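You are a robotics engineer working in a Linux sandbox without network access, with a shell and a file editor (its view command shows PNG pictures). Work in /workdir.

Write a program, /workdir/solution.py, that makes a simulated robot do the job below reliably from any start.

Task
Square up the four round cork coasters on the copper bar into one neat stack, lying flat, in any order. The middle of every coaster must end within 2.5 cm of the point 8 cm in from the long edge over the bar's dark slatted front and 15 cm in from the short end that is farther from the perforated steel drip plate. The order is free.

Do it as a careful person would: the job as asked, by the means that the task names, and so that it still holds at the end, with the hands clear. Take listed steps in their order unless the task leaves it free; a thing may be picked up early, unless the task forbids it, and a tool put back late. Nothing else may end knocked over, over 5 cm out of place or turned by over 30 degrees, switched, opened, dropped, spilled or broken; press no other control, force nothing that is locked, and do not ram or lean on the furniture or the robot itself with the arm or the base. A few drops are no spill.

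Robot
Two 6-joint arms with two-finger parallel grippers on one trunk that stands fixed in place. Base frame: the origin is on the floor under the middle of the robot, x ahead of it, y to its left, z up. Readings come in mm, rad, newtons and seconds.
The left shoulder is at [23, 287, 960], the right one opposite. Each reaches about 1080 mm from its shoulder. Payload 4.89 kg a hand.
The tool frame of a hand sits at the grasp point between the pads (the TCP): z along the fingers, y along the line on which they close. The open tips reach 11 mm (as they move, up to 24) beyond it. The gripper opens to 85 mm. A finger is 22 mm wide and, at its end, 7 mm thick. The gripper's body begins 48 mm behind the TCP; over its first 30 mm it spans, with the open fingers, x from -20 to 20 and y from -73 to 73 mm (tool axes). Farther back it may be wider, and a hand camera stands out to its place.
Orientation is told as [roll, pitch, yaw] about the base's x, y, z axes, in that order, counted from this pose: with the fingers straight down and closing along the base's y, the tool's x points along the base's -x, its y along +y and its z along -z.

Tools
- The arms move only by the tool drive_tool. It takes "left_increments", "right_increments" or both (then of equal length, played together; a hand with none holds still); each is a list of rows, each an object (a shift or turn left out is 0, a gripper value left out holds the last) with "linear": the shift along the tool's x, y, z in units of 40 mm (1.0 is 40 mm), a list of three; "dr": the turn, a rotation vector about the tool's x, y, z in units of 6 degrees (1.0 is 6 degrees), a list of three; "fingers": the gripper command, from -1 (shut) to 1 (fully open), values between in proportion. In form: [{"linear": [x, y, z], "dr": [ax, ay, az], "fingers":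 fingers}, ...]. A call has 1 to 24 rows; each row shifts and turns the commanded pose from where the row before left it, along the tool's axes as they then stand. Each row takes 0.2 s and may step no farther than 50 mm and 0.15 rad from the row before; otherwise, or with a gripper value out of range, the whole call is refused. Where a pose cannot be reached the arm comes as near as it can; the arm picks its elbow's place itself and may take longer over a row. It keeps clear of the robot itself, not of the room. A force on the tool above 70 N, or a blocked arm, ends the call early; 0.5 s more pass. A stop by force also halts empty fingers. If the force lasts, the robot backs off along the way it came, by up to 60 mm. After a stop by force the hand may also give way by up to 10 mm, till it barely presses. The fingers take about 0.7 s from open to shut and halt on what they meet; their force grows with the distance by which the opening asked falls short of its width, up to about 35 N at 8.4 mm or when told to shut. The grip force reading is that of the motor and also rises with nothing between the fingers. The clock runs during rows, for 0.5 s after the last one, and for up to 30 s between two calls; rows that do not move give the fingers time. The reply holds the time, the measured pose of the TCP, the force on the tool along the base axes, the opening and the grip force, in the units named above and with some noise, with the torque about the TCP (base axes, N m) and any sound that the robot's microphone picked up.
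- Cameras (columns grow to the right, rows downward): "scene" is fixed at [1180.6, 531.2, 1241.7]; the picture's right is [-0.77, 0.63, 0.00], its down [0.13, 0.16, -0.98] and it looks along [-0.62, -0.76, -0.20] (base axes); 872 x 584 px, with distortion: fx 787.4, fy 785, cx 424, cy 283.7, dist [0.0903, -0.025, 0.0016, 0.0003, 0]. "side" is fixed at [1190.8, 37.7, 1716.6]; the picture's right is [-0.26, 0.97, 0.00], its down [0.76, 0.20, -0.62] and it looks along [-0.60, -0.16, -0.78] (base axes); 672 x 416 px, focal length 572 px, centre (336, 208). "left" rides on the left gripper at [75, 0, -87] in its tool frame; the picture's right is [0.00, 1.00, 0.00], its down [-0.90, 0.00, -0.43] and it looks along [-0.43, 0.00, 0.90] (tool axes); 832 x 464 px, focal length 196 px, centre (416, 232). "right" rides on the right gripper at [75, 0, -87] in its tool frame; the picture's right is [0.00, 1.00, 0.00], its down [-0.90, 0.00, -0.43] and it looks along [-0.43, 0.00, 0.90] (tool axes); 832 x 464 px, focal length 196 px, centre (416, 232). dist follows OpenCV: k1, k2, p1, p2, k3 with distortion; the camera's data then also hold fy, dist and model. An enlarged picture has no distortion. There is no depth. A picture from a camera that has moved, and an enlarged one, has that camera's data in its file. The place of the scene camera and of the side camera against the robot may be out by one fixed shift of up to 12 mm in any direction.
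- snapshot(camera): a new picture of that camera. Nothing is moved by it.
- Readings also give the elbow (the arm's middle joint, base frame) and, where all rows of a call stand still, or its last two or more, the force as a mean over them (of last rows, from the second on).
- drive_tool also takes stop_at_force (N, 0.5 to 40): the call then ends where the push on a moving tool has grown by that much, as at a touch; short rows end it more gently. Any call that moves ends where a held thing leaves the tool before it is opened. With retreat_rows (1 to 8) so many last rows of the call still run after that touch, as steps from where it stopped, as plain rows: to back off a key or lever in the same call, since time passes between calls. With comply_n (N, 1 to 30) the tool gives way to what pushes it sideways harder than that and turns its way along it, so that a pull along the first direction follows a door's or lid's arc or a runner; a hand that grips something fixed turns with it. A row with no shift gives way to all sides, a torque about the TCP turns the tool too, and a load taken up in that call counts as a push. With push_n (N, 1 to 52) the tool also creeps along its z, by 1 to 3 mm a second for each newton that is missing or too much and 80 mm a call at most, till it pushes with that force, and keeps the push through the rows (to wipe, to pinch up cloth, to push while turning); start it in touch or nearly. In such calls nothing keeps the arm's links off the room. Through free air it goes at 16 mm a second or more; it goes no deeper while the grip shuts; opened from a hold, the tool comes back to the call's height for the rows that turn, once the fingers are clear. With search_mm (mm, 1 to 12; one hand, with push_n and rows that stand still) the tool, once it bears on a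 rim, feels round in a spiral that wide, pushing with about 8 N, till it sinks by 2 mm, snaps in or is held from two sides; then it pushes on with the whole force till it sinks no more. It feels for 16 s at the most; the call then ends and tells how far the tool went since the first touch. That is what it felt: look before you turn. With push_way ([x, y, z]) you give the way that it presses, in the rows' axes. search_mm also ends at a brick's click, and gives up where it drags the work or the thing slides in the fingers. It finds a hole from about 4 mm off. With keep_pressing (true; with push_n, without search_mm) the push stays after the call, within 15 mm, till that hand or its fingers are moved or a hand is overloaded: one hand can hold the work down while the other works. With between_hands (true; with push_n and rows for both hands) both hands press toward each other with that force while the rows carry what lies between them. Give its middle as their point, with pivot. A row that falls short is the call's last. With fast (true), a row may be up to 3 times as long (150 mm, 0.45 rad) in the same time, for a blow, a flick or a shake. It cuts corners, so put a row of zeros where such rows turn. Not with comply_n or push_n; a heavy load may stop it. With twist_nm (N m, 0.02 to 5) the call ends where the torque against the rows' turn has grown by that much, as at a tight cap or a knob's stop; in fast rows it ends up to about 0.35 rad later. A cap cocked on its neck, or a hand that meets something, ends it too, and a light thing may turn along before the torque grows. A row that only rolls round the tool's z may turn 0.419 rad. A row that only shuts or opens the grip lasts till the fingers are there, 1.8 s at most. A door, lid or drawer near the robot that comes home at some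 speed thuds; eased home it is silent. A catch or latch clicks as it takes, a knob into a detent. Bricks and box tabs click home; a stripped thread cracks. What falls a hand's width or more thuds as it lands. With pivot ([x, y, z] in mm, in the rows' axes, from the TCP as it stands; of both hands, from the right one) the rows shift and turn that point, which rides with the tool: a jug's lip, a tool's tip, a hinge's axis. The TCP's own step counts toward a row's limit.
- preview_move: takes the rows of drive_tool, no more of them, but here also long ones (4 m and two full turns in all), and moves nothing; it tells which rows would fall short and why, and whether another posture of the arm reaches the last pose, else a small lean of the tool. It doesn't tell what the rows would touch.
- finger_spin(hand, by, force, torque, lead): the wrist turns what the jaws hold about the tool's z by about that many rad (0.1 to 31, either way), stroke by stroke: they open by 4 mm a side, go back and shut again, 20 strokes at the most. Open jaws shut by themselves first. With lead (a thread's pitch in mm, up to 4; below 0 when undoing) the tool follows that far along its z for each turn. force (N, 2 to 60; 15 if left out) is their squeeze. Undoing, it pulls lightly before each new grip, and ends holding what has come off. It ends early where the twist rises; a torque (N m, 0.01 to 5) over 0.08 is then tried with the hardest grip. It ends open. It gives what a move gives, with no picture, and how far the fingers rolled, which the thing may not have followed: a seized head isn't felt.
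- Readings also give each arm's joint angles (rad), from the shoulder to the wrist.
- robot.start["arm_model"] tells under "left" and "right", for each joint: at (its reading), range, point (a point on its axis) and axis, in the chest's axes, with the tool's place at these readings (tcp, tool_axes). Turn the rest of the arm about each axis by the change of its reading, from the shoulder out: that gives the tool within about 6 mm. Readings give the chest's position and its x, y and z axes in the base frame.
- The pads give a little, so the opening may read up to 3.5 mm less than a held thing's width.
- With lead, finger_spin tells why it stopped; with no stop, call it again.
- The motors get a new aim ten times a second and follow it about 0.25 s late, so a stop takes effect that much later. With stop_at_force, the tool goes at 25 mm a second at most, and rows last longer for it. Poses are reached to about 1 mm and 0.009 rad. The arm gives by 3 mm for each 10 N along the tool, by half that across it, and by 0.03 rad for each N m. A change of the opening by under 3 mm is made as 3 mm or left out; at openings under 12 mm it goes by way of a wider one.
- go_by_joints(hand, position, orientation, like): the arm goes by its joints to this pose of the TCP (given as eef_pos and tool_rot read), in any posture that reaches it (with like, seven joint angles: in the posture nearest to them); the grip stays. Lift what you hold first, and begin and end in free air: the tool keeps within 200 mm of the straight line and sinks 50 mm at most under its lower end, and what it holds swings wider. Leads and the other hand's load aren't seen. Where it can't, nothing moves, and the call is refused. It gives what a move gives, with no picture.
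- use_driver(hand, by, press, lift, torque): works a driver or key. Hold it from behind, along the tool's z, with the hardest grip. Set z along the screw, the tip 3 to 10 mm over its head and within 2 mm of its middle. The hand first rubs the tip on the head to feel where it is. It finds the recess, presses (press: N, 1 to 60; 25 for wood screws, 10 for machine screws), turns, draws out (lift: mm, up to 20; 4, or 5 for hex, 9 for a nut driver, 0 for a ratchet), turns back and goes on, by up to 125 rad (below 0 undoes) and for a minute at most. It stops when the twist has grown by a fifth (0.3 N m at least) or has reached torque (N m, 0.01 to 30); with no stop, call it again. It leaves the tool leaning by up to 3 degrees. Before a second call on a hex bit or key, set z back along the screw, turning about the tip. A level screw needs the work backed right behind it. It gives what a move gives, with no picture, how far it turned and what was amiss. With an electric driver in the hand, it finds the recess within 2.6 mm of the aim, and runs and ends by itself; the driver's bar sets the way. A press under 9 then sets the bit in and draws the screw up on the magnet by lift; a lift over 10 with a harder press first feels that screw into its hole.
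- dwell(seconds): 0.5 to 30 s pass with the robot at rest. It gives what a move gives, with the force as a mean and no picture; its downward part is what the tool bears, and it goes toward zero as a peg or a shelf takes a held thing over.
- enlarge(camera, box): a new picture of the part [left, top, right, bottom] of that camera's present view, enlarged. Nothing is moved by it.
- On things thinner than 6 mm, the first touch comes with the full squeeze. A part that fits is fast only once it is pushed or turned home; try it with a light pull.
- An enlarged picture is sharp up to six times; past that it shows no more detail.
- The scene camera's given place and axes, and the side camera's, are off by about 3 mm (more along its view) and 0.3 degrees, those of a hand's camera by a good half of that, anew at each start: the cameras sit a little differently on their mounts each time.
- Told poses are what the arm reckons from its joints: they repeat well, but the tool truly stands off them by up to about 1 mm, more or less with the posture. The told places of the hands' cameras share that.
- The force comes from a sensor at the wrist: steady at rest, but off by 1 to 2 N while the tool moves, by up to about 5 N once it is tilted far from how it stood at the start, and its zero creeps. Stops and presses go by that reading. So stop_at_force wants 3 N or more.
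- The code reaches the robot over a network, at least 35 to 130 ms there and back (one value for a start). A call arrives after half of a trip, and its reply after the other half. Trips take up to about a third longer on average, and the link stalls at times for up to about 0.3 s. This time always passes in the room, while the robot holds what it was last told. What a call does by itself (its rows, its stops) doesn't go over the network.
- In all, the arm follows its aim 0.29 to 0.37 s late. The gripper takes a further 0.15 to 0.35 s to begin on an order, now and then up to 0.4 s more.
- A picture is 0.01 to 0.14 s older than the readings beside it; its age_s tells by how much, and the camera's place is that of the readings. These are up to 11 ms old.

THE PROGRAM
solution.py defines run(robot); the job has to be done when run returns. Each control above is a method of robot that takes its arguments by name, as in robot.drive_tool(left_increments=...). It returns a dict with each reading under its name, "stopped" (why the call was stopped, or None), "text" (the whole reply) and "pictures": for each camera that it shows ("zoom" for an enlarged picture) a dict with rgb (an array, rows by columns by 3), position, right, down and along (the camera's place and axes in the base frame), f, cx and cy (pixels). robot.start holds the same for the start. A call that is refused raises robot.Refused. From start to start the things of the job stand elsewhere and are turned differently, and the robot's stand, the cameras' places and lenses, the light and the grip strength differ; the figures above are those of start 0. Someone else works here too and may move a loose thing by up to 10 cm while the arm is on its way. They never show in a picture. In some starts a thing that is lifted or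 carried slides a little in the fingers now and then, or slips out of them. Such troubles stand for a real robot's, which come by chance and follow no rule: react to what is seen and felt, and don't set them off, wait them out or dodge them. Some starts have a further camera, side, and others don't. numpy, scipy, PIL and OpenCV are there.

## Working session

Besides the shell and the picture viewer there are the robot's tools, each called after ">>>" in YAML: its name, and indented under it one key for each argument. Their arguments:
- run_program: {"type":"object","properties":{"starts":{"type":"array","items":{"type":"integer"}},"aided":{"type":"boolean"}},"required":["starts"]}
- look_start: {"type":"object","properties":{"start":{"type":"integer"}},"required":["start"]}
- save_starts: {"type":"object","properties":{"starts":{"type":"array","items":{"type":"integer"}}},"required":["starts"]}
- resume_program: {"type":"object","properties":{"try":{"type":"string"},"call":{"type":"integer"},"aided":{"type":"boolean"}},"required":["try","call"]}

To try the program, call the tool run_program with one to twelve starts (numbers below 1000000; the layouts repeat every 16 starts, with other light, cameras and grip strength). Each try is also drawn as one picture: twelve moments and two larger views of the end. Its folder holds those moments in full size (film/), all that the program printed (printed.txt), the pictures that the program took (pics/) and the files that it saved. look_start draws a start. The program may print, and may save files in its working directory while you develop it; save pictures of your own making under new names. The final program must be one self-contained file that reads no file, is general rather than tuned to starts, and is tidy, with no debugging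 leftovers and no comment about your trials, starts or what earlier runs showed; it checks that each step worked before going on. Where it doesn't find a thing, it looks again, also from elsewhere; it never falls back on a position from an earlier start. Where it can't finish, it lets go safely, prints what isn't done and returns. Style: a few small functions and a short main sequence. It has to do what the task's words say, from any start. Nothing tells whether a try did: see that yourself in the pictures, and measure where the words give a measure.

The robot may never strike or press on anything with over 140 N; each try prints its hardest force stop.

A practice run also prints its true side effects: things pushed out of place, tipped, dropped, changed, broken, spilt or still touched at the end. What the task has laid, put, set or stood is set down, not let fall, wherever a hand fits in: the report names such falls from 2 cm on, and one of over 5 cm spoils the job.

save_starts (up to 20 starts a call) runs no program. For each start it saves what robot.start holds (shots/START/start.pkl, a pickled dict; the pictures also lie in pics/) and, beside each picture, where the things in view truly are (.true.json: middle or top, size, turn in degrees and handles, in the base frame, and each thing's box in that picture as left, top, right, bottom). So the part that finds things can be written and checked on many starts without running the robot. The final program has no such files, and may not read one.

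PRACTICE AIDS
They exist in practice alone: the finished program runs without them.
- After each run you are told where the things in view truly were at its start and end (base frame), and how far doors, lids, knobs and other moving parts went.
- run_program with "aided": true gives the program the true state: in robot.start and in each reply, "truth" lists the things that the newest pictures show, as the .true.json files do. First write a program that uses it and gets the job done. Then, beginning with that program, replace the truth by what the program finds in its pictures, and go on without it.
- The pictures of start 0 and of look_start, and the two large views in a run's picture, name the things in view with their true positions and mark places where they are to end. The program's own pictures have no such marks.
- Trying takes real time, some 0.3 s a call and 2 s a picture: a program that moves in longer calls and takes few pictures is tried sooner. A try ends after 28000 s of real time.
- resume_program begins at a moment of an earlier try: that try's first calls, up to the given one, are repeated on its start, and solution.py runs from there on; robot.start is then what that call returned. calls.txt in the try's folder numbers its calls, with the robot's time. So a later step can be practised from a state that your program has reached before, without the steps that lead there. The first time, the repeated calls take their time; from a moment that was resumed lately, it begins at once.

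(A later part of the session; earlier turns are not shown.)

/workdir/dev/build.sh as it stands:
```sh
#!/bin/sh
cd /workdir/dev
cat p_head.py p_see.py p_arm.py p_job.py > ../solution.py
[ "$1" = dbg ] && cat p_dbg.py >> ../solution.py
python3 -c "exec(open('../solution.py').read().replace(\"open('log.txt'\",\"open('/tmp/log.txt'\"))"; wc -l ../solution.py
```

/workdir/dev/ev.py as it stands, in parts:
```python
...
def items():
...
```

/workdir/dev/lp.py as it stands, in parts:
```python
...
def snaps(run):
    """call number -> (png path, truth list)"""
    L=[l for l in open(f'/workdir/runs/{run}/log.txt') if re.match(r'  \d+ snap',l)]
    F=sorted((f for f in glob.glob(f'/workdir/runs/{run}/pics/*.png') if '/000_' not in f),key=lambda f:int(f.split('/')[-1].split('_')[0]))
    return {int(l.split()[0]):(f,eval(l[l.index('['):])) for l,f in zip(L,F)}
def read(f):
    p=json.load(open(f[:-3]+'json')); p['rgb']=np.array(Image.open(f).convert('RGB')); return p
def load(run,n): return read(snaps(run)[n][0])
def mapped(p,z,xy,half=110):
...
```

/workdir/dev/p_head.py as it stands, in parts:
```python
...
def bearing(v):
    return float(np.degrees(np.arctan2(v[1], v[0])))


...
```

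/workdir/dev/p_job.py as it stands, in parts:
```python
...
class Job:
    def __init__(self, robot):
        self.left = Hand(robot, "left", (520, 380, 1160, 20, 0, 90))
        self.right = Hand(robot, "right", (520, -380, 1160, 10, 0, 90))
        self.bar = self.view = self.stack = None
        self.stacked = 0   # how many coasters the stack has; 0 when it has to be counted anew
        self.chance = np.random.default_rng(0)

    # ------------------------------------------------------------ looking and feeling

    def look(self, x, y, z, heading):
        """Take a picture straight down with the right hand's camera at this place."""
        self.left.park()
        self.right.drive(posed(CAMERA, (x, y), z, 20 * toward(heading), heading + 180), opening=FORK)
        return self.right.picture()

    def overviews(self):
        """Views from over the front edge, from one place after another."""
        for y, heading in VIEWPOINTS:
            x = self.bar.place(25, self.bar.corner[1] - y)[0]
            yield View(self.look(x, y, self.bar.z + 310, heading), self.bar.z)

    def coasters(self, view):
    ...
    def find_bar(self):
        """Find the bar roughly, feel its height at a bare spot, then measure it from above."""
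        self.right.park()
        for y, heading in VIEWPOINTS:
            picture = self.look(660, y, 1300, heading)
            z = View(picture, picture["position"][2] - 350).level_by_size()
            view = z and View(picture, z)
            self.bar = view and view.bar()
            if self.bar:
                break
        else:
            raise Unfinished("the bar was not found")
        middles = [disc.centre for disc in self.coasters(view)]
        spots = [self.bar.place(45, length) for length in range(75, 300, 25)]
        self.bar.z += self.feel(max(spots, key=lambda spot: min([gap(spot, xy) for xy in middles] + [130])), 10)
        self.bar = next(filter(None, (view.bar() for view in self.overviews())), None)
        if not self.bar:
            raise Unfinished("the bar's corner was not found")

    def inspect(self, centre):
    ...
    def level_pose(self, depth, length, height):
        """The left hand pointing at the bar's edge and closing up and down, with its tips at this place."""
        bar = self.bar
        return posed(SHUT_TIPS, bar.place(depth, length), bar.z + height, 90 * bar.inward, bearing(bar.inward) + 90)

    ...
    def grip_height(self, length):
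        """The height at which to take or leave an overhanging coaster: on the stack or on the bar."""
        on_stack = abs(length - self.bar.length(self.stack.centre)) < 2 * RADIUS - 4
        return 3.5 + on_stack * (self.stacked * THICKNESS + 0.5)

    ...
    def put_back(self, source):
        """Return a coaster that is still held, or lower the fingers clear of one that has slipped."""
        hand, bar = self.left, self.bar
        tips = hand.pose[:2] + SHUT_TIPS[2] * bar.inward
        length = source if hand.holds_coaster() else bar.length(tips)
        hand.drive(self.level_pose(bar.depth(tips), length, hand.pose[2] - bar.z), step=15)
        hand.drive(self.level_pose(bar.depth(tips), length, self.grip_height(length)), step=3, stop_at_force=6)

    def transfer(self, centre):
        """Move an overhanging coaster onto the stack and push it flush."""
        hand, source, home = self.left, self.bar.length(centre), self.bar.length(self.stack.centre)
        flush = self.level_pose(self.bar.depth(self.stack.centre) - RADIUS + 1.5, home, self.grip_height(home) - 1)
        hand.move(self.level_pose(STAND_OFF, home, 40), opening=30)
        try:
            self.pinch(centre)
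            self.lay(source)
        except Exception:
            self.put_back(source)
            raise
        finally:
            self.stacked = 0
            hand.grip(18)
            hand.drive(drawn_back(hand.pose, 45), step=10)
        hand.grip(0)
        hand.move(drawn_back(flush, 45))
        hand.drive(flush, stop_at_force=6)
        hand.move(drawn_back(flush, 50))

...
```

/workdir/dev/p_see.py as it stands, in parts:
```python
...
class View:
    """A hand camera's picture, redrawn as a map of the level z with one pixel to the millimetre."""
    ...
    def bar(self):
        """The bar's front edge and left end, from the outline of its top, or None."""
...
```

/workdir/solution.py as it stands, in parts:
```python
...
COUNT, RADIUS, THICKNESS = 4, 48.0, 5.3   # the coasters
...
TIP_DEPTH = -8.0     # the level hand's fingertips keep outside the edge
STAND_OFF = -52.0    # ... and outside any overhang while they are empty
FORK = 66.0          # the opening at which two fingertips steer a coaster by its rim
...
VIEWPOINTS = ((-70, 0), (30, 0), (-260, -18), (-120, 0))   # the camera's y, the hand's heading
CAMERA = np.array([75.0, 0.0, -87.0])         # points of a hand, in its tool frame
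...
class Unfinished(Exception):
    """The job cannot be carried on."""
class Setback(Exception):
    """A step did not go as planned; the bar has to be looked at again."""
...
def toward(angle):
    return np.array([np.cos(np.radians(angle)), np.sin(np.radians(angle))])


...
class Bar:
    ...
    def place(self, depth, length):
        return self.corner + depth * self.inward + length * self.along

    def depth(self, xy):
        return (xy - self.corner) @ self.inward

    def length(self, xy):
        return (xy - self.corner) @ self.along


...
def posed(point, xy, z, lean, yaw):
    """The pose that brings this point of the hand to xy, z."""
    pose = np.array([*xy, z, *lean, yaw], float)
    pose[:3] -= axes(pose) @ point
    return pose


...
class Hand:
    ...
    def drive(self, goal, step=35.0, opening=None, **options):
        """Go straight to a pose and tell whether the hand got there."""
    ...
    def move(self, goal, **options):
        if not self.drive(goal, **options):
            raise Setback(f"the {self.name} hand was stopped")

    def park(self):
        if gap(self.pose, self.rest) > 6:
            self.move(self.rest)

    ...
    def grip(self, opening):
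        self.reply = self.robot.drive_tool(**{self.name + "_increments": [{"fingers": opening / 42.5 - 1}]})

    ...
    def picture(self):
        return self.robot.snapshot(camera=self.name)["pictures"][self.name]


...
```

```bash
cd /workdir && ls runs/011_start31 runs/011_start31/pics | head -40; cat runs/011_start31/printed.txt; for d in runs/01[01]_* runs/009_* runs/008_*; do echo $d $(grep "^= bar" $d/log.txt | cut -c1-60); done; cat dev/lp.py; cat dev/ev.py
```

```text
runs/011_start31:
calls.txt
film
film.png
log.txt
pics
printed.txt
solution.py

runs/011_start31/pics:
000_left.json
000_left.png
000_right.json
000_right.png
000_scene.json
000_scene.png
000_side.json
000_side.png
005_right.json
005_right.png
017_right.json
017_right.png
019_right.json
019_right.png
025_left.json
025_left.png
031_left.json
031_left.png
034_left.json
034_left.png
043_right.json
043_right.png
048_right.json
048_right.png
058_right.json
058_right.png
064_right.json
064_right.png
070_right.json
070_right.png
t 336.1 calls 214 steps 10 ['slide:came down on something']
runs/010_start26 = bar(.) Bar([682.5 401.4] -0.38 z947.3) = bar(.) Bar([680.3 403.2] -0.00 z945.5)
runs/011_start20 = bar(.) Bar([681.3 352.2] -0.38 z944.8) = bar(.) Bar([679.5 350.5] -0.00 z945.5)
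runs/011_start24 = bar(.) None = bar(.) None = bar(.) Bar([728.6 352.7] -0.38 z945.6) = bar(.) Bar([731.7 351.9] -0.38 z944.2)
runs/011_start25 = bar(.) Bar([724.7 346.5] -0.00 z948.7) = bar(.) Bar([730.5 351.2] -0.00 z945.3)
runs/011_start27 = bar(.) Bar([680.2 349.6] -0.38 z942.0) = bar(.) Bar([680.6 344.9] -0.38 z946.0)
runs/011_start29 = bar(.) Bar([728.8 347.6] -0.76 z941.9) = bar(.) Bar([732.3 343.6] -0.38 z944.9)
runs/011_start30 = bar(.) Bar([681.9 349.1] -0.00 z942.6) = bar(.) Bar([682.2 348.3] -0.00 z945.0)
runs/011_start31 = bar(.) Bar([682.7 292.7] -0.38 z944.3) = bar(.) Bar([680.1 292.2] -0.00 z945.1)
runs/011_start34 = bar(.) Bar([678.8 395.8] -0.00 z943.4) = bar(.) Bar([678.9 393.9] -0.00 z945.0)
runs/009_start20 = bar(.) Bar([681.3 352.2] -0.38 z944.8) = bar(.) Bar([679.7 350.8] -0.00 z945.3)
runs/009_start24 = bar(.) Bar([729.1 351.3] -0.76 z945.3) = bar(.) Bar([732. 353.6] -0.38 z944.3)
runs/009_start25 = bar(.) None = bar(.) Bar([724.8 345.5] -0.00 z949.3) = bar(.) Bar([730.8 351. ] -0.00 z945.1)
runs/009_start26 = bar(.) Bar([682.5 401.4] -0.38 z947.3) = bar(.) Bar([680.8 403.2] -0.00 z945.6)
runs/009_start27 = bar(.) Bar([680.2 349.3] -0.38 z942.2) = bar(.) Bar([680.7 344.9] -0.38 z946.1)
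runs/009_start29 = bar(.) Bar([727.2 347.5] -0.38 z941.7) = bar(.) Bar([733.2 343.9] -0.57 z944.9)
runs/009_start30 = bar(.) Bar([681.9 349.1] -0.00 z942.6) = bar(.) Bar([682.6 347.3] -0.00 z945.3)
runs/009_start31 = bar(.) Bar([679. 292.1] -0.00 z944.6) = bar(.) Bar([682.6 292.4] -0.38 z945.1)
runs/008_start17 = bar(.) None = bar(.) None = bar(.) Bar([729.6 344. ] -0.38 z945.6) = bar(.) Bar([734. 346.3] -0.38 z945.1)
runs/008_start18 = bar(.) Bar([677.8 395.5] -0.00 z945.0) = bar(.) Bar([678.7 394.8] -0.00 z945.1)
runs/008_start19 = bar(.) Bar([726.4 354.3] -0.38 z941.2) = bar(.) Bar([729.2 348. ] -0.00 z945.1)
runs/008_start21 = bar(.) Bar([678.7 399. ] -0.00 z940.7) = bar(.) Bar([680. 391.2] -0.00 z945.2)
runs/008_start22 = bar(.) Bar([770.7 349.6] -0.38 z947.0) = bar(.) Bar([780. 353.7] -0.00 z944.2)
runs/008_start23 = bar(.) Bar([723.1 347.4] -0.00 z944.4) = bar(.) Bar([728.6 347.3] -0.00 z945.4)
runs/008_start26 = bar(.) Bar([681.9 403. ] -0.38 z946.1) = bar(.) Bar([682.8 403.5] -0.38 z945.6)
runs/008_start28 = bar(.) Bar([726.4 295.2] -0.38 z950.4) = bar(.) Bar([731.6 302.6] -0.38 z945.3)
import json, numpy as np
from PIL import Image
exec(open('/workdir/dev/p_head.py').read()+open('/workdir/dev/p_see.py').read())
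np.set_printoptions(precision=1,suppress=True,linewidth=200)
import glob,re
def snaps(run):
    """call number -> (png path, truth list)"""
    L=[l for l in open(f'/workdir/runs/{run}/log.txt') if re.match(r'  \d+ snap',l)]
    F=sorted((f for f in glob.glob(f'/workdir/runs/{run}/pics/*.png') if '/000_' not in f),key=lambda f:int(f.split('/')[-1].split('_')[0]))
    return {int(l.split()[0]):(f,eval(l[l.index('['):])) for l,f in zip(L,F)}
def read(f):
    p=json.load(open(f[:-3]+'json')); p['rgb']=np.array(Image.open(f).convert('RGB')); return p
def load(run,n): return read(snaps(run)[n][0])
def mapped(p,z,xy,half=110):
    v=View(p,z)
    f,cx,cy=p['f'],p['cx'],p['cy']; lens=np.array([[f,0,cx-.5],[0,f,cy-.5],[0,0,1]]); ax=np.array([p['right'],p['down'],p['along']])
    plane=np.column_stack([(1,0,0),(0,1,0),np.append(v.origin,z)-v.eye])
    rgb=cv2.warpPerspective(p['rgb'],lens@ax@plane,(700,1400),flags=cv2.INTER_LINEAR|cv2.WARP_INVERSE_MAP)
    o=rgb.copy(); 
    for c in v.outlines: o[c[:,1].astype(int),c[:,0].astype(int)]=(0,0,255)
    i,j=(np.array(xy)-v.origin).astype(int); pad=lambda a: np.pad(a,((half,half),(half,half),(0,0)))
    return v,cv2.resize(pad(o)[j:j+2*half,i:i+2*half],None,fx=2,fy=2,interpolation=cv2.INTER_NEAREST)
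import sys,pickle
from multiprocessing import Pool
exec(open('/workdir/dev/lp.py').read())
def variant(sat,lo,hi,med,dark,rad):
    def sort_colours(self, rgb):
        r, g, b = rgb.transpose(2, 0, 1)
        hue = np.degrees(np.arctan2(np.sqrt(3) * (g - b), 2 * r - g - b))
        warm = (r - b > 0.36 * r) & (r > 40) & (hue > 5) & (hue < 50)
        tone = np.percentile(hue[warm], 35)
        light = np.median(r[warm & (hue < tone + 3)])
        m=((r-b>sat*r)&(r>dark)&(hue > tone + lo) & (hue < tone + hi)).astype(np.uint8)
        if med: m=cv2.medianBlur(m,med)
        self.cork = opened(m, rad)
        self.top = opened((warm & (r > 0.4 * light)) | (r > 1.15 * light), 2)
        self.clutter = opened((g > r) & (r < light), 2)
    return sort_colours
def clusters(T):
    out=[]
    for t in T:
        for c in out:
            if gap(np.array(t[:2]),np.array(c[0][:2]))<12: c.append(t); break
        else: out.append([t])
    return [(np.mean([t[:2] for t in c],0),len(c)) for c in out]
def items():
    I=[]
    for d in sorted(glob.glob('/workdir/runs/0*/log.txt')):
        run=d.split('/')[-2]
        for k,(n,(f,T)) in enumerate(snaps(run).items()):
            if len(T)==4 and k<45 and max(t[2] for t in T)-min(t[2] for t in T)<17:
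                C=clusters(T)
                if all(gap(a[0],b[0])>95 for a in C for b in C if a is not b): I.append((run,n,f,C))
    return I
def one(a):
    (run,n,f,C),var=a
    if var: View.sort_colours=variant(*var)
    p=read(f); v=View(p,945)
    if p['position'][2]>1240 and 'right' in f:
        D=[d for d in v.discs() if 650<d.centre[0]<1150 and -800<d.centre[1]<420]
        E=[min([gap(c,d.centre) for d in D]+[99]) for c,k in C]
        return ('over',run,n,sum(e>20 for e in E),len(D)-sum(e<=20 for e in E),max([e for e,(c,k) in zip(E,C) if e<=20 and k==1]+[0]),min([d.arc for d in D]+[1]))
    c,k=min(C,key=lambda c:gap(c[0],v.eye[:2]+np.array(p['along'][:2])*(v.eye[2]-945)))
    d=v.fit(c+(3,-3),0,k*THICKNESS)
    return ('near' if v.eye[2]<1110 else 'hover',run,n,k,gap(d.centre,c) if d else 99,d.arc if d else 0,v.filled(c),d.bulge if d else 0)
if __name__=='__main__':
    I=items(); print(len(I))
    for var in eval(sys.argv[1]):
        with Pool(8) as P: R=P.map(one,[(i,var) for i in I])
        O=[r for r in R if r[0]=='over']
        print(var,'over',len(O),'miss',[r[1:3] for r in O if r[3]][:6],'extra',[r[1:3] for r in O if r[4]][:6],'err %.1f'%max(r[5] for r in O),'arc',np.round(np.percentile([r[6] for r in O],[0,5]),2).tolist())
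        for kind in('hover','near'):
            for many in(False,True):
                S=[r for r in R if r[0]==kind and (r[3]>1)==many]
                if S: print('   ',kind,'stack' if many else 'one',len(S),'err',np.round(np.percentile([r[4] for r in S],[50,95,100]),1).tolist(),'arc',np.round(np.percentile([r[5] for r in S],[0,5]),2).tolist(),'fill %.2f'%min(r[6] for r in S),'bulge %.1f'%max(r[7] for r in S),max(S,key=lambda r:r[4])[1:3])
```

```bash
cd /workdir && ls shots | tr '\n' ' '; cat > /tmp/c.py <<'E'
exec(open('/workdir/dev/lp.py').read())
import glob
for d in sorted(glob.glob('/workdir/runs/01[01]_*')+glob.glob('/workdir/runs/008_*')):
    run=d.split('/')[-1]; out=[]
    L=open(d+'/log.txt').read()
    z=float(re.findall(r'z(\d+\.\d)\)',L)[-1]) if re.findall(r'z(\d+\.\d)\)',L) else 945
    for n,(f,T) in snaps(run).items():
        p=read(f)
        if 'left' in f and p['position'][2]>1170 and abs(p['right'][1])>0.99:
            b=View(p,z).bar()
            out.append(None if b is None else (np.round(b.corner).tolist(), round(bearing(b.inward),1), int(p['position'][0])))
    print(run,z,out)
E
python3 /tmp/c.py
```

```text
0 1 10 11 12 13 14 15 2 3 4 5 6 7 8 9 008_start17 945.1 [([726.0, 348.0], -0.0, 710), ([726.0, 347.0], -0.0, 709), ([726.0, 349.0], -0.0, 708), None]
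008_start18 945.1 [([678.0, 393.0], 0.4, 647), ([679.0, 392.0], 0.4, 648), ([678.0, 392.0], 0.4, 648), ([681.0, 393.0], 0.4, 683)]
008_start19 945.1 [([727.0, 346.0], 0.4, 698), ([727.0, 346.0], 0.4, 699), ([727.0, 346.0], 0.4, 699), ([727.0, 346.0], 0.4, 700), ([730.0, 347.0], -0.0, 701), ([727.0, 346.0], 0.4, 700), ([728.0, 346.0], 0.4, 699), ([727.0, 346.0], 0.4, 700), ([728.0, 346.0], 0.4, 700), ([727.0, 346.0], 0.4, 699), ([727.0, 346.0], 0.4, 700), None]
008_start21 945.2 [([674.0, 397.0], 0.4, 649), ([675.0, 397.0], 0.4, 649), ([674.0, 397.0], 0.4, 648), None]
008_start22 944.2 [([773.0, 351.0], 0.4, 754), ([773.0, 351.0], 0.4, 753), None, None]
008_start23 945.4 [([727.0, 347.0], 0.4, 699), ([729.0, 348.0], -0.0, 699), ([730.0, 348.0], -0.0, 701), ([727.0, 347.0], 0.4, 701), ([727.0, 347.0], 0.4, 700), None]
008_start26 945.6 [([680.0, 399.0], -0.0, 666), ([680.0, 399.0], -0.0, 668), ([680.0, 398.0], 0.4, 713)]
008_start28 945.3 [([727.0, 299.0], -0.0, 702), ([725.0, 299.0], 0.4, 703), ([725.0, 298.0], 0.4, 701), None]
010_start26 945.5 [([678.0, 401.0], 0.4, 654), ([680.0, 401.0], -0.0, 654), ([678.0, 400.0], 0.4, 655), ([677.0, 400.0], 0.4, 653), None, None]
011_start20 945.5 [([674.0, 349.0], 0.4, 653), ([674.0, 348.0], 0.4, 653), ([674.0, 349.0], 0.4, 651), None]
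011_start24 944.2 [None, ([729.0, 348.0], -0.0, 704), ([728.0, 349.0], -0.0, 704), ([728.0, 348.0], 0.4, 738)]
011_start25 945.3 [None, ([728.0, 348.0], -0.0, 705), ([727.0, 347.0], 0.4, 704), None]
011_start27 946.0 [([677.0, 349.0], -0.0, 649), ([678.0, 348.0], -0.0, 650), ([678.0, 348.0], -0.0, 651), ([677.0, 348.0], 0.4, 685)]
011_start29 944.9 [([728.0, 348.0], 0.4, 708), ([730.0, 349.0], -0.0, 708), ([728.0, 347.0], 0.4, 708), ([730.0, 346.0], 0.4, 739)]
011_start30 945.0 [([678.0, 350.0], -0.0, 660), ([676.0, 349.0], 0.4, 660), ([677.0, 350.0], 0.2, 659), None]
011_start31 945.1 [([677.0, 298.0], 0.4, 654), None, ([680.0, 299.0], -0.0, 655), None]
011_start34 945.0 [([672.0, 398.0], 0.4, 648), ([673.0, 398.0], 0.4, 647), ([673.0, 398.0], 0.4, 647), None]
```

```bash
cd /workdir/dev && python3 - <<'E'
s=open('p_job.py').read()
old='''        self.bar = next(filter(None, (view.bar() for view in self.overviews())), None)
        if not self.bar:
            raise Unfinished("the bar's corner was not found")
'''
new='''        close_up = View(self.left.picture(), self.bar.z).bar()
        self.bar = next(filter(None, (view.bar() for view in self.overviews())), None)
        if not self.bar:
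            raise Unfinished("the bar's corner was not found")
        if close_up and abs(self.bar.length(close_up.corner)) < 15:   # the nearer view has the end best
            self.bar.corner = self.bar.place(0, self.bar.length(close_up.corner))
'''
assert old in s
open('p_job.py','w').write(s.replace(old,new))
E
cat > p_fault.py <<'E'

# ================= development: let go of the carried coaster on purpose, to practise the recovery
_PLAN = [('at', 150), ('at', 62), None, ('at', 25), None, ('at', 45), ('at', 85)]
_lay = Job.lay
def _faulty_lay(self, source):
    fault = _PLAN.pop(0) if _PLAN else None
    if not fault: return _lay(self, source)
    hand, bar, at = self.left, self.bar, self.level_pose
    home = bar.length(self.stack.centre)
    beside, height = home + np.clip(source - home, -110, 110), self.grip_height(home)
    tips = min(TIP_DEPTH, bar.depth(self.stack.centre) - RADIUS - 8)
    where = home + min(fault[1], abs(source - home))
    print('# FAULT', fault, 'source', source - home, file=_LOG)
    if where > beside:
        hand.move(at(TIP_DEPTH, where, self.grip_height(source) + 8), step=15)
    else:
        hand.move(at(TIP_DEPTH, beside, self.grip_height(source) + 8), step=15)
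        hand.move(at(tips, beside, height + 5), step=8)
        hand.move(at(tips, where, height + 5), step=15)
    hand.grip(16)
    raise Setback("injected")
Job.lay = _faulty_lay
E
./build.sh dbg && cat p_fault.py >> ../solution.py
```

```text
697 ../solution.py
```

>>> run_program:
  starts: [32]
  aided: true

```text
start 32: the program ran to its end; ended at 1709 s after 1054 calls; force stops 0; side effects: none; picture: runs/012_start32/film.png
truly, at the start (base frame, mm): coaster middle [750.0, 18.0, 948.0], turned 65.0 degrees; copper bar top top [1010.0, -625.0, 945.0], turned -90.0 degrees; cork coaster middle [739.0, -172.0, 947.0], turned 3.0 degrees; cork coaster middle [786.0, -310.0, 947.0], turned -65.0 degrees; cork coaster middle [880.0, -160.0, 947.0], turned -90.0 degrees
truly, at the end (base frame, mm): coaster middle [733.0, 153.0, 948.0], turned 65.0 degrees; copper bar top top [1010.0, -625.0, 945.0], turned -90.0 degrees; cork coaster middle [732.0, 153.0, 953.0], turned 8.0 degrees; cork coaster middle [700.0, 128.0, 958.0], turned -68.0 degrees; cork coaster middle [880.0, -160.0, 947.0], turned -90.0 degrees
The coasters are not stacked at their place: a coaster is not where it was expected.
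t 1709.2 calls 1054 steps 40 ['transfer: injected', 'transfer: injected', 'transfer: injected', 'transfer: where it was expected', 'transfer: injected', 'transfer: injected']
```

```bash
cd /workdir && grep -E "^(>|!|#|= survey|= feel|= bar|= coasters)|snap right" runs/012_start32/log.txt | grep -v "step(" | cut -c1-200 | head -120
```

```text
  4 snap right [(750.0, 18.0, 948.0, 0), (739.0, -172.0, 947.0, 0), (786.0, -310.0, 947.0, 0), (880.0, -160.0, 947.0, 0)]
= bar(.) Bar([681.  303.1] -0.38 z940.1)
= coasters(., .) [Disc([ 788.5 -313.9] r46.7 a1.00 b1.1), Disc([ 884.2 -162.3] r46.9 a1.00 b0.9), Disc([752.2  19.4] r50.6 a1.00 b0.6), Disc([ 741.2 -173.3] r46.2 a0.76 b8.8)]
= feel(., [725.5 227.8], 10) 5.2
= bar(.) Bar([676.2 299.4] 0.76 z945.3)
  14 snap right [(750.0, 18.0, 948.0, 0), (739.0, -172.0, 947.0, 0), (786.0, -310.0, 947.0, 0), (880.0, -160.0, 947.0, 0)]
= bar(.) Bar([682.  297.8] -0.38 z945.3)
  16 snap right [(750.0, 18.0, 948.0, 0), (739.0, -172.0, 947.0, 0), (786.0, -310.0, 947.0, 0), (880.0, -160.0, 947.0, 0)]
= coasters(., .) [Disc([ 786.8 -310.1] r45.7 a1.00 b1.2), Disc([ 880.7 -160.6] r46.2 a1.00 b0.9), Disc([750.5  18. ] r49.8 a1.00 b0.7), Disc([ 739.1 -171. ] r46.3 a0.97 b0.5)]
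= survey(.) [[ 786.8 -310.1], [ 880.7 -160.6], [ 739.1 -171. ]]
> slide_stack(., [[ 786.8 -310.1], [ 880.7 -160.6], [ 739.1 -171. ]])
> slide(., Stroke(left [750.  18.]->[728. 149.] tilt45 yaw100), 9.0)
  35 snap right [(727.0, 154.0, 948.0, 0), (739.0, -172.0, 947.0, 0), (786.0, -310.0, 947.0, 0), (880.0, -160.0, 947.0, 0)]
= coasters(., .) [Disc([ 880.9 -160.9] r46.5 a1.00 b0.8), Disc([ 786.6 -310.5] r46.0 a1.00 b1.2), Disc([ 739.3 -171.1] r46.1 a0.92 b0.6), Disc([728.2 155.1] r50.1 a1.00 b0.8)]
= survey(.) [[ 880.9 -160.9], [ 786.6 -310.5], [ 739.3 -171.1]]
> slide(., Stroke(right [ 739. -171.]->[ 698. -100.] tilt45 yaw120))
  40 snap right [(727.0, 154.0, 948.0, 0), (739.0, -172.0, 947.0, 0), (786.0, -310.0, 947.0, 0), (880.0, -160.0, 947.0, 0)]
  45 snap right [(727.0, 154.0, 948.0, 0), (739.0, -172.0, 947.0, 0), (786.0, -310.0, 947.0, 0), (880.0, -160.0, 947.0, 0)]
  47 snap right [(727.0, 154.0, 948.0, 0), (719.0, -136.0, 947.0, 0), (786.0, -310.0, 947.0, 0), (880.0, -160.0, 947.0, 0)]
  53 snap right [(727.0, 154.0, 948.0, 0), (699.0, -100.0, 947.0, 0), (786.0, -310.0, 947.0, 0), (880.0, -160.0, 947.0, 0)]
= coasters(., .) [Disc([ 880.6 -161.1] r46.3 a1.00 b0.6), Disc([ 786.5 -310.3] r45.7 a1.00 b1.1), Disc([728.4 154.6] r50.0 a1.00 b0.8), Disc([ 701.3 -100.5] r47.8 a0.96 b1.1)]
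= survey(.) [[ 880.6 -161.1], [ 786.5 -310.3], [ 701.3 -100.5]]
> transfer(., [ 701.3 -100.5])
  60 snap right [(727.0, 154.0, 948.0, 0), (699.0, -100.0, 948.0, 0), (786.0, -310.0, 947.0, 0), (880.0, -160.0, 947.0, 0)]
# FAULT ('at', 150) source 255.23439132232866
> put_back(., 399.6)
! transfer(., [ 701.3 -100.5]) Setback injected
  70 snap right [(727.0, 154.0, 948.0, 0), (699.0, 5.0, 947.0, 0), (786.0, -310.0, 947.0, 0), (880.0, -160.0, 947.0, 0)]
= coasters(., .) [Disc([ 880.7 -161. ] r46.2 a1.00 b0.8), Disc([ 786.5 -310.3] r45.7 a1.00 b1.3), Disc([699.6   4.9] r46.2 a1.00 b0.9), Disc([728.3 154.5] r50.0 a1.00 b0.8)]
= survey(.) [[ 880.7 -161. ], [ 786.5 -310.3], [699.6   4.9]]
> transfer(., [699.6   4.9])
  77 snap right [(727.0, 154.0, 948.0, 0), (699.0, 5.0, 949.0, 0), (786.0, -310.0, 947.0, 0), (880.0, -160.0, 947.0, 0)]
# FAULT ('at', 62) source 149.75723724366932
> put_back(., 294.3)
! transfer(., [699.6   4.9]) Setback injected
  89 snap right [(727.0, 154.0, 948.0, 0), (698.0, 92.0, 952.0, 5), (786.0, -310.0, 947.0, 0), (880.0, -160.0, 947.0, 0)]
= coasters(., .) [Disc([ 880.7 -161.1] r46.2 a1.00 b0.8), Disc([ 786.6 -310.4] r45.8 a1.00 b1.3), Disc([699.5  93.9] r47.6 a0.71 b0.8), Disc([728.2 154. ] r50.3 a0.72 b0.6)]
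= survey(.) [[ 880.7 -161.1], [ 786.6 -310.4], [699.5  93.9]]
> transfer(., [699.5  93.9])
  96 snap right [(727.0, 154.0, 948.0, 0), (698.0, 92.0, 954.0, 0), (786.0, -310.0, 947.0, 0), (880.0, -160.0, 947.0, 0)]
  101 snap right [(727.0, 154.0, 948.0, 0), (699.0, 152.0, 960.0, 0), (786.0, -310.0, 947.0, 0), (880.0, -160.0, 947.0, 0)]
  111 snap right [(731.0, 153.0, 948.0, 0), (729.0, 154.0, 953.0, 0), (786.0, -310.0, 947.0, 0), (880.0, -160.0, 947.0, 0)]
= coasters(., .) [Disc([ 880.6 -160.9] r46.3 a1.00 b0.8), Disc([ 786.6 -310.4] r45.7 a1.00 b1.1), Disc([731.8 155.6] r50.5 a1.00 b1.1)]
= feel(., [731.8 155.6], 21.2) 10.7
= survey(.) [[ 880.6 -160.9], [ 786.6 -310.4]]
> slide(., Stroke(right [ 787. -310.]->[ 698. -220.] tilt45 yaw134))
  124 snap right [(731.0, 153.0, 948.0, 0), (729.0, 154.0, 953.0, 0), (786.0, -310.0, 947.0, 0), (880.0, -160.0, 947.0, 0)]
  129 snap right [(731.0, 153.0, 948.0, 0), (729.0, 154.0, 953.0, 0), (786.0, -310.0, 947.0, 0), (880.0, -160.0, 947.0, 0)]
  131 snap right [(731.0, 153.0, 948.0, 0), (729.0, 154.0, 953.0, 0), (742.0, -264.0, 947.0, 0), (880.0, -160.0, 947.0, 0)]
  137 snap right [(731.0, 153.0, 948.0, 0), (729.0, 154.0, 953.0, 0), (698.0, -219.0, 947.0, 0), (880.0, -160.0, 947.0, 0)]
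= coasters(., .) [Disc([ 880.8 -160.9] r46.3 a1.00 b0.9), Disc([ 699.4 -217.9] r46.6 a0.83 b0.9), Disc([731.7 156. ] r50.6 a1.00 b1.2)]
= survey(.) [[ 880.8 -160.9], [ 699.4 -217.9]]
> transfer(., [ 699.4 -217.9])
  144 snap right [(731.0, 153.0, 948.0, 0), (729.0, 154.0, 953.0, 0), (698.0, -219.0, 948.0, 0), (880.0, -160.0, 947.0, 0)]
# FAULT ('at', 25) source 373.25099521459094
> put_back(., 517.1)
! transfer(., [ 699.4 -217.9]) Setback injected
  156 snap right [(731.0, 153.0, 948.0, 0), (729.0, 154.0, 953.0, 0), (702.0, 129.0, 958.0, 0), (880.0, -160.0, 947.0, 0)]
= coasters(., .) [Disc([ 880.8 -160.9] r46.3 a1.00 b0.8), Disc([702.  135.6] r48.0 a0.61 b36.9), Disc([734.2 157. ] r48.0 a0.51 b37.4)]
= feel(., [734.2 157. ], 21.2) 15.7
= survey(.) [[ 880.8 -160.9], [702.  135.6]]
> transfer(., [702.  135.6])
  172 snap right [(731.0, 153.0, 948.0, 0), (729.0, 154.0, 953.0, 0), (702.0, 129.0, 960.0, 1), (880.0, -160.0, 947.0, 0)]
  177 snap right [(731.0, 153.0, 948.0, 0), (729.0, 154.0, 953.0, 0), (701.0, 146.0, 965.0, 0), (880.0, -160.0, 947.0, 0)]
! expect(., [729.1 154.7], 12) Setback a coaster is not where it was expected
> put_back(., 163.6)
! transfer(., [702.  135.6]) Setback a coaster is not where it was expected
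  184 snap right [(731.0, 153.0, 948.0, 0), (729.0, 154.0, 953.0, 0), (702.0, 127.0, 958.0, 0), (880.0, -160.0, 947.0, 0)]
= coasters(., .) [Disc([ 880.9 -161.1] r46.5 a1.00 b0.8), Disc([702.3 133.9] r48.0 a0.60 b37.7), Disc([734.7 156.7] r48.0 a0.54 b38.2)]
= feel(., [734.7 156.7], 21.2) 15.8
= survey(.) [[ 880.9 -161.1], [702.3 133.9]]
> transfer(., [702.3 133.9])
  200 snap right [(731.0, 153.0, 948.0, 0), (729.0, 154.0, 953.0, 0), (702.0, 127.0, 960.0, 0), (880.0, -160.0, 947.0, 0)]
# FAULT ('at', 45) source 20.593087767091674
> put_back(., 165.3)
! transfer(., [702.3 133.9]) Setback injected
  212 snap right [(731.0, 153.0, 948.0, 0), (729.0, 154.0, 953.0, 0), (702.0, 128.0, 958.0, 0), (880.0, -160.0, 947.0, 0)]
= coasters(., .) [Disc([ 880.9 -160.8] r46.3 a1.00 b0.8), Disc([701.9 134.6] r48.0 a0.61 b37.6), Disc([734.3 157.6] r48.0 a0.53 b38.5)]
= feel(., [734.3 157.6], 21.2) 15.9
= survey(.) [[ 880.9 -160.8], [701.9 134.6]]
> transfer(., [701.9 134.6])
  228 snap right [(731.0, 153.0, 948.0, 0), (729.0, 154.0, 953.0, 0), (702.0, 128.0, 960.0, 0), (880.0, -160.0, 947.0, 0)]
# FAULT ('at', 85) source 20.1960996902109
> put_back(., 164.6)
! transfer(., [701.9 134.6]) Setback injected
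  240 snap right [(731.0, 153.0, 948.0, 0), (729.0, 154.0, 953.0, 0), (701.0, 128.0, 958.0, 0), (880.0, -160.0, 947.0, 0)]
= coasters(., .) [Disc([ 880.8 -161. ] r46.4 a1.00 b0.7), Disc([701.3 134.7] r48.0 a0.61 b37.6), Disc([734.5 156.6] r48.0 a0.56 b38.5)]
= feel(., [734.5 156.6], 21.2) 15.9
= survey(.) [[ 880.8 -161. ], [701.3 134.7]]
> transfer(., [701.3 134.7])
  256 snap right [(731.0, 153.0, 948.0, 0), (729.0, 154.0, 953.0, 0), (701.0, 128.0, 960.0, 0), (880.0, -160.0, 947.0, 0)]
! expect(., [701.3 134.7], 24.6, 11.1, 16.6) Setback a coaster is not where it was expected
> put_back(., 164.5)
! transfer(., [701.3 134.7]) Setback a coaster is not where it was expected
  263 snap right [(731.0, 153.0, 948.0, 0), (729.0, 154.0, 953.0, 0), (701.0, 128.0, 958.0, 0), (880.0, -160.0, 947.0, 0)]
= coasters(., .) [Disc([ 880.9 -160.8] r46.3 a1.00 b0.7), Disc([701.2 134.5] r48.0 a0.61 b38.1), Disc([734.3 157.3] r48.0 a0.54 b38.8)]
= feel(., [734.3 157.3], 21.2) 15.6
= survey(.) [[ 880.9 -160.8], [701.2 134.5]]
> transfer(., [701.2 134.5])
  279 snap right [(731.0, 153.0, 948.0, 0), (729.0, 154.0, 953.0, 0), (701.0, 128.0, 960.0, 1), (880.0, -160.0, 947.0, 0)]
! expect(., [701.2 134.5], 24.6, 11.1, 16.6) Setback a coaster is not where it was expected
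> put_back(., 164.7)
! transfer(., [701.2 134.5]) Setback a coaster is not where it was expected
  286 snap right [(731.0, 153.0, 948.0, 0), (729.0, 154.0, 953.0, 0), (701.0, 127.0, 958.0, 0), (880.0, -160.0, 947.0, 0)]
= coasters(., .) [Disc([ 880.7 -160.9] r46.3 a1.00 b0.8), Disc([701.  134.2] r48.0 a0.61 b38.7), Disc([734.2 157.6] r48.0 a0.57 b38.7)]
= feel(., [734.2 157.6], 21.2) 15.6
= survey(.) [[ 880.7 -160.9], [701.  134.2]]
> transfer(., [701.  134.2])
  302 snap right [(732.0, 153.0, 948.0, 0), (730.0, 154.0, 953.0, 0), (701.0, 127.0, 960.0, 0), (880.0, -160.0, 947.0, 0)]
  307 snap right [(732.0, 153.0, 948.0, 0), (730.0, 154.0, 953.0, 0), (701.0, 147.0, 965.0, 0), (880.0, -160.0, 947.0, 0)]
! expect(., [729.3 154.5], 12) Setback a coaster is not where it was expected
> put_back(., 165.0)
! transfer(., [701.  134.2]) Setback a coaster is not where it was expected
  314 snap right [(732.0, 153.0, 948.0, 0), (730.0, 154.0, 953.0, 0), (701.0, 127.0, 958.0, 0), (880.0, -160.0, 947.0, 0)]
= coasters(., .) [Disc([ 881.1 -160.9] r46.4 a1.00 b0.8), Disc([701.7 133.6] r48.0 a0.61 b38.7), Disc([734.8 156.9] r48.0 a0.57 b38.8)]
= feel(., [734.8 156.9], 21.2) 15.9
= survey(.) [[ 881.1 -160.9], [701.7 133.6]]
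> transfer(., [701.7 133.6])
  330 snap right [(732.0, 153.0, 948.0, 0), (730.0, 154.0, 953.0, 0), (701.0, 127.0, 959.0, 0), (880.0, -160.0, 947.0, 0)]
  335 snap right [(732.0, 153.0, 948.0, 0), (730.0, 154.0, 953.0, 0), (701.0, 148.0, 965.0, 1), (880.0, -160.0, 947.0, 0)]
```

View /workdir/runs/012_start32/film.png

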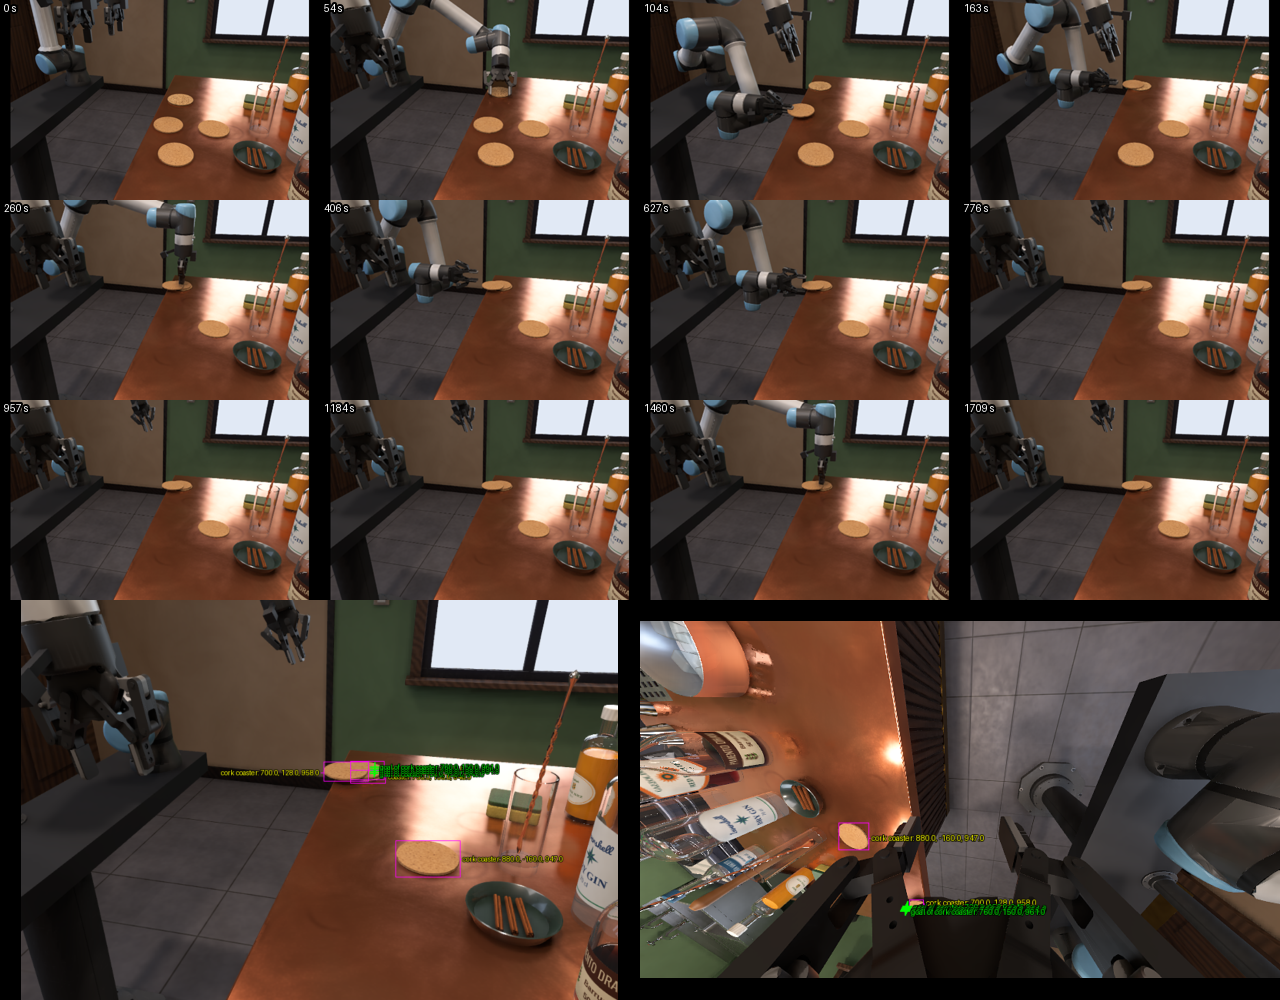

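```bash
cd /workdir && cat > /tmp/c.py <<'E'
exec(open('/workdir/dev/lp.py').read())
ims=[]
for n in (101,172,177,256,307,156):
    p=load('012_start32',n); print(n,np.round(p['position']))
    v,im=mapped(p,945.3,(720,140),100); ims.append(im)
Image.fromarray(np.vstack([np.hstack(ims[:3]),np.hstack(ims[3:])])).save('/tmp/m1.png')
E
python3 /tmp/c.py; sed -n '/^  16[0-9] /,/^  184 /p' runs/012_start32/log.txt | cut -c1-170 | head -50
```

```text
101 [ 705.  -70. 1256.]
172 [ 504. -454. 1246.]
177 [ 504. -454. 1246.]
256 [ 505. -455. 1246.]
307 [ 504. -455. 1246.]
156 [ 705.  -70. 1256.]
  160 t=257.4 l n1 [734.4, 157.6, 996.0] [0.0, 0.003, 0.002] F [0.4, -0.1, 1.4] w 18.8  
  161 t=259.8 l n23 [734.5, 157.7, 985.0] [0.0, 0.003, 0.002] F [0.4, 0.4, 1.7] w 18.8 stopped in row 9 (left hand): the force on the tool changed by as much as was asked
= touch_down(., [734.2 157.  969.3   0.    0.    0. ], 27.2, 18) 15.7
  162 t=261.4 l n4 [733.6, 156.3, 1099.5] [0.0, -0.002, 0.002] F [-0.1, 0.2, -0.5] w 18.8  
= feel(., [734.2 157. ], 21.2) 15.7
  163 snap left [(731.0, 153.0, 948.0, 0), (729.0, 154.0, 953.0, 0), (702.0, 129.0, 958.0, 0), (880.0, -160.0, 947.0, 0)]
= expect(., [734.3 156.4], 15) Disc([729.1 154.7] r48.0 a0.62 b34.4)
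  164 t=262.8 l n2 [734.0, 201.3, 1119.6] [-0.002, -0.002, 0.002] F [-0.5, -0.5, 0.1] w 18.8  
  165 snap left [(731.0, 153.0, 948.0, 0), (729.0, 154.0, 953.0, 0), (702.0, 129.0, 958.0, 0), (880.0, -160.0, 947.0, 0)]
= expect(., [734.7 156.6], 15) Disc([730.2 156.6] r48.0 a0.60 b35.8)
= survey(.) [[ 880.8 -160.9], [702.  135.6]]
> transfer(., [702.  135.6])
  168 t=268.9 l n24 [604.7, 156.2, 985.1] [-1.569, 0.0, 1.559] F [-0.4, -1.7, -3.7] w 30.0  
  169 t=270.6 l n1 [604.9, 136.5, 959.6] [-1.569, 0.0, 1.559] F [-0.3, -1.7, -3.2] w 54.7  
  170 t=273.1 l n2 [649.1, 136.8, 960.6] [-1.569, 0.0, 1.567] F [-1.3, -2.3, -3.5] w 54.7  
  171 t=274.9 l n1 [649.0, 136.8, 960.6] [-1.569, 0.0, 1.567] F [-1.4, -2.2, -3.6] w 4.8  
  172 snap right [(731.0, 153.0, 948.0, 0), (729.0, 154.0, 953.0, 0), (702.0, 129.0, 960.0, 1), (880.0, -160.0, 947.0, 0)]
= expect(., [702.  135.6], 24.6, 11.1, 16.6) Disc([696.5 127.7] r48.0 a0.26 b3.3)
  173 t=276.3 l n2 [649.4, 136.3, 968.3] [-1.569, 0.0, 1.567] F [-1.0, -2.4, -3.7] w 4.8  
  174 t=277.3 l n1 [649.4, 136.3, 968.1] [-1.569, 0.0, 1.567] F [-1.0, -2.5, -3.5] w 4.8  
  175 t=278.2 l n1 [649.1, 136.3, 964.9] [-1.569, 0.0, 1.567] F [-0.6, -1.8, -3.6] w 5.1  
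  176 t=279.4 l n2 [648.5, 155.2, 965.0] [-1.578, -0.003, 1.558] F [-0.9, -2.3, -3.4] w 4.8  
  177 snap right [(731.0, 153.0, 948.0, 0), (729.0, 154.0, 953.0, 0), (701.0, 146.0, 965.0, 0), (880.0, -160.0, 947.0, 0)]
! expect(., [729.1 154.7], 12) Setback a coaster is not where it was expected
> put_back(., 163.6)
  178 t=280.8 l n2 [649.0, 135.9, 964.8] [-1.569, 0.0, 1.566] F [-0.4, -2.5, -3.4] w 4.8  
  179 t=282.0 l n2 [648.9, 135.9, 959.8] [-1.573, -0.002, 1.564] F [-0.4, -2.4, -3.3] w 4.8  
  180 t=283.4 l n1 [648.9, 135.9, 959.7] [-1.573, -0.002, 1.564] F [-0.2, -2.2, -3.2] w 18.1  
  181 t=285.2 l n5 [604.3, 136.6, 959.7] [-1.573, -0.002, 1.564] F [-0.2, -2.4, -2.9] w 18.1  
! transfer(., [702.  135.6]) Setback a coaster is not where it was expected
! step(.) Setback a coaster is not where it was expected
  182 t=287.9 l n10 [520.1, 381.0, 1160.0] [-0.355, 0.002, 1.569] F [-0.3, -0.7, -0.3] w 18.1  
  183 t=291.5 r n14 [663.0, -69.3, 1146.7] [0.002, 0.345, -3.138] F [1.1, -1.2, 0.0] w 66.3  
  184 snap right [(731.0, 153.0, 948.0, 0), (729.0, 154.0, 953.0, 0), (702.0, 127.0, 958.0, 0), (880.0, -160.0, 947.0, 0)]
```

View /tmp/m1.png

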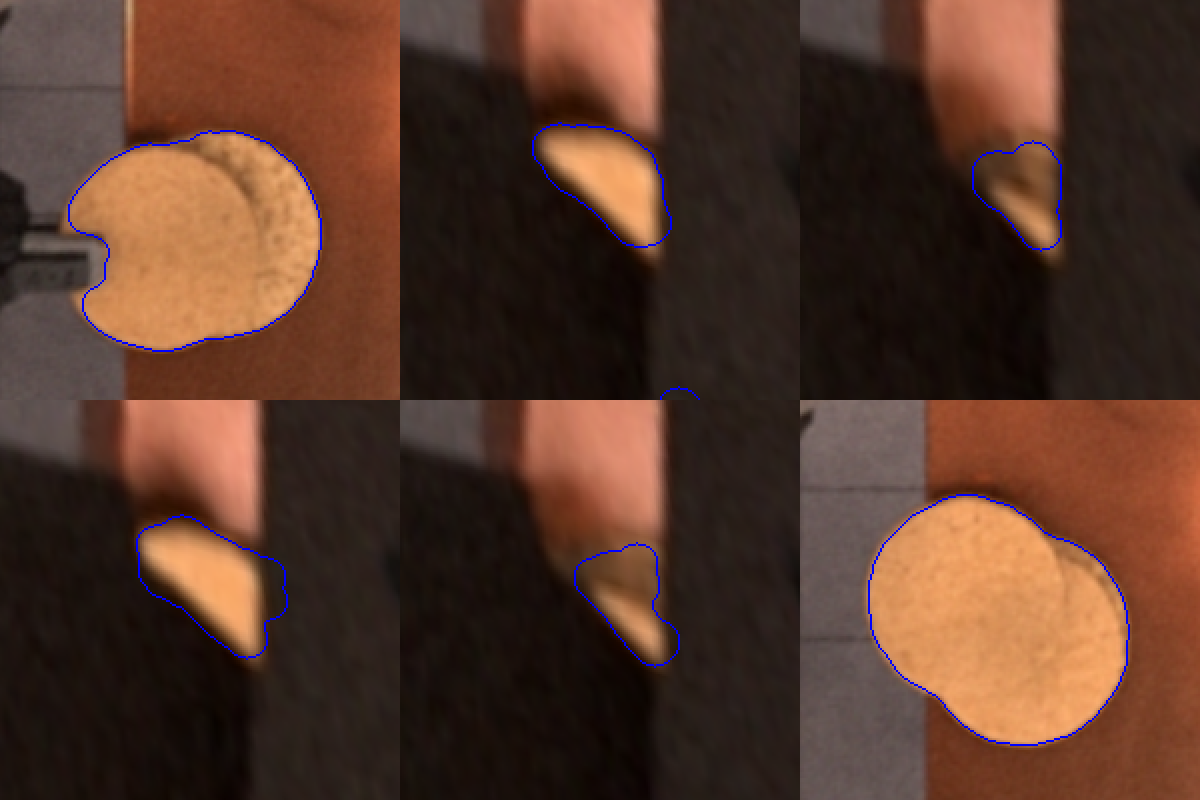

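```bash
cd /workdir/dev && python3 - <<'E'
s=open('p_job.py').read()
def rep(old,new):
    global s
    assert s.count(old)==1,old
    s=s.replace(old,new)
rep('''        self.chance = np.random.default_rng(0)
''','''        self.viewpoints = list(VIEWPOINTS)
        self.chance = np.random.default_rng(0)
''')
rep('''    def look(self, x, y, z, heading):
        """Take a picture straight down with the right hand's camera at this place."""
        self.left.park()
        self.right.drive(posed(CAMERA, (x, y), z, 20 * toward(heading), heading + 180), opening=FORK)
        return self.right.picture()

    def overviews(self):
        """Views from over the front edge, from one place after another."""
        for y, heading in VIEWPOINTS:
            x = self.bar.place(25, self.bar.corner[1] - y)[0]
            yield View(self.look(x, y, self.bar.z + 310, heading), self.bar.z)
''','''    def watch(self):
        """Hold the right hand's camera over the front edge, looking down from the present viewpoint."""
        bar, (y, heading) = self.bar, self.viewpoints[0]
        x, z = (bar.place(25, bar.corner[1] - y)[0], bar.z + 310) if bar else (660, 1300)
        self.left.park()
        self.right.drive(posed(CAMERA, (x, y), z, 20 * toward(heading), heading + 180), opening=FORK)

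    def change_viewpoint(self):
        self.viewpoints.append(self.viewpoints.pop(0))

    def pictures(self):
        """Pictures of the bar from one viewpoint after another."""
        for _ in VIEWPOINTS:
            self.watch()
            yield self.right.picture()
            self.change_viewpoint()

    def overviews(self):
        return (View(picture, self.bar.z) for picture in self.pictures())
''')
rep('''        for y, heading in VIEWPOINTS:
            picture = self.look(660, y, 1300, heading)
''','''        for picture in self.pictures():
''')
rep('''        hand.move(self.level_pose(STAND_OFF, home, 40), opening=30)
        try:''','''        self.watch()
        hand.move(self.level_pose(STAND_OFF, home, 40), opening=30)
        try:''')
rep('''            self.put_back(source)
            raise
''','''            self.put_back(source)
            self.change_viewpoint()
            raise
''')
open('p_job.py','w').write(s)
E
./build.sh dbg && cat p_fault.py >> ../solution.py
```

```text
707 ../solution.py
```

>>> run_program:
  starts: [32]
  aided: true

```text
start 32: the program ran to its end; ended at 566 s after 352 calls; force stops 0; side effects: none; picture: runs/013_start32/film.png
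truly, at the start (base frame, mm): coaster middle [750.0, 18.0, 948.0], turned 65.0 degrees; copper bar top top [1010.0, -625.0, 945.0], turned -90.0 degrees; cork coaster middle [739.0, -172.0, 947.0], turned 3.0 degrees; cork coaster middle [786.0, -310.0, 947.0], turned -65.0 degrees; cork coaster middle [880.0, -160.0, 947.0], turned -90.0 degrees
truly, at the end (base frame, mm): coaster middle [763.0, 148.0, 948.0], turned 65.0 degrees; copper bar top top [1010.0, -625.0, 945.0], turned -90.0 degrees; cork coaster middle [761.0, 149.0, 953.0], turned 5.0 degrees; cork coaster middle [763.0, 148.0, 958.0], turned -68.0 degrees; cork coaster middle [763.0, 147.0, 963.0], turned -86.0 degrees
truly, parts that move: kitchen scale tare button slides from 0 (shut) to 2 (open) mm: -0 at the start, -0 to -0 on the way, -0 at the end
t 566.3 calls 352 steps 15 ['slide: where it was expected', 'transfer: injected', 'transfer: injected', 'transfer: injected', 'transfer: injected', 'transfer: injected']
```

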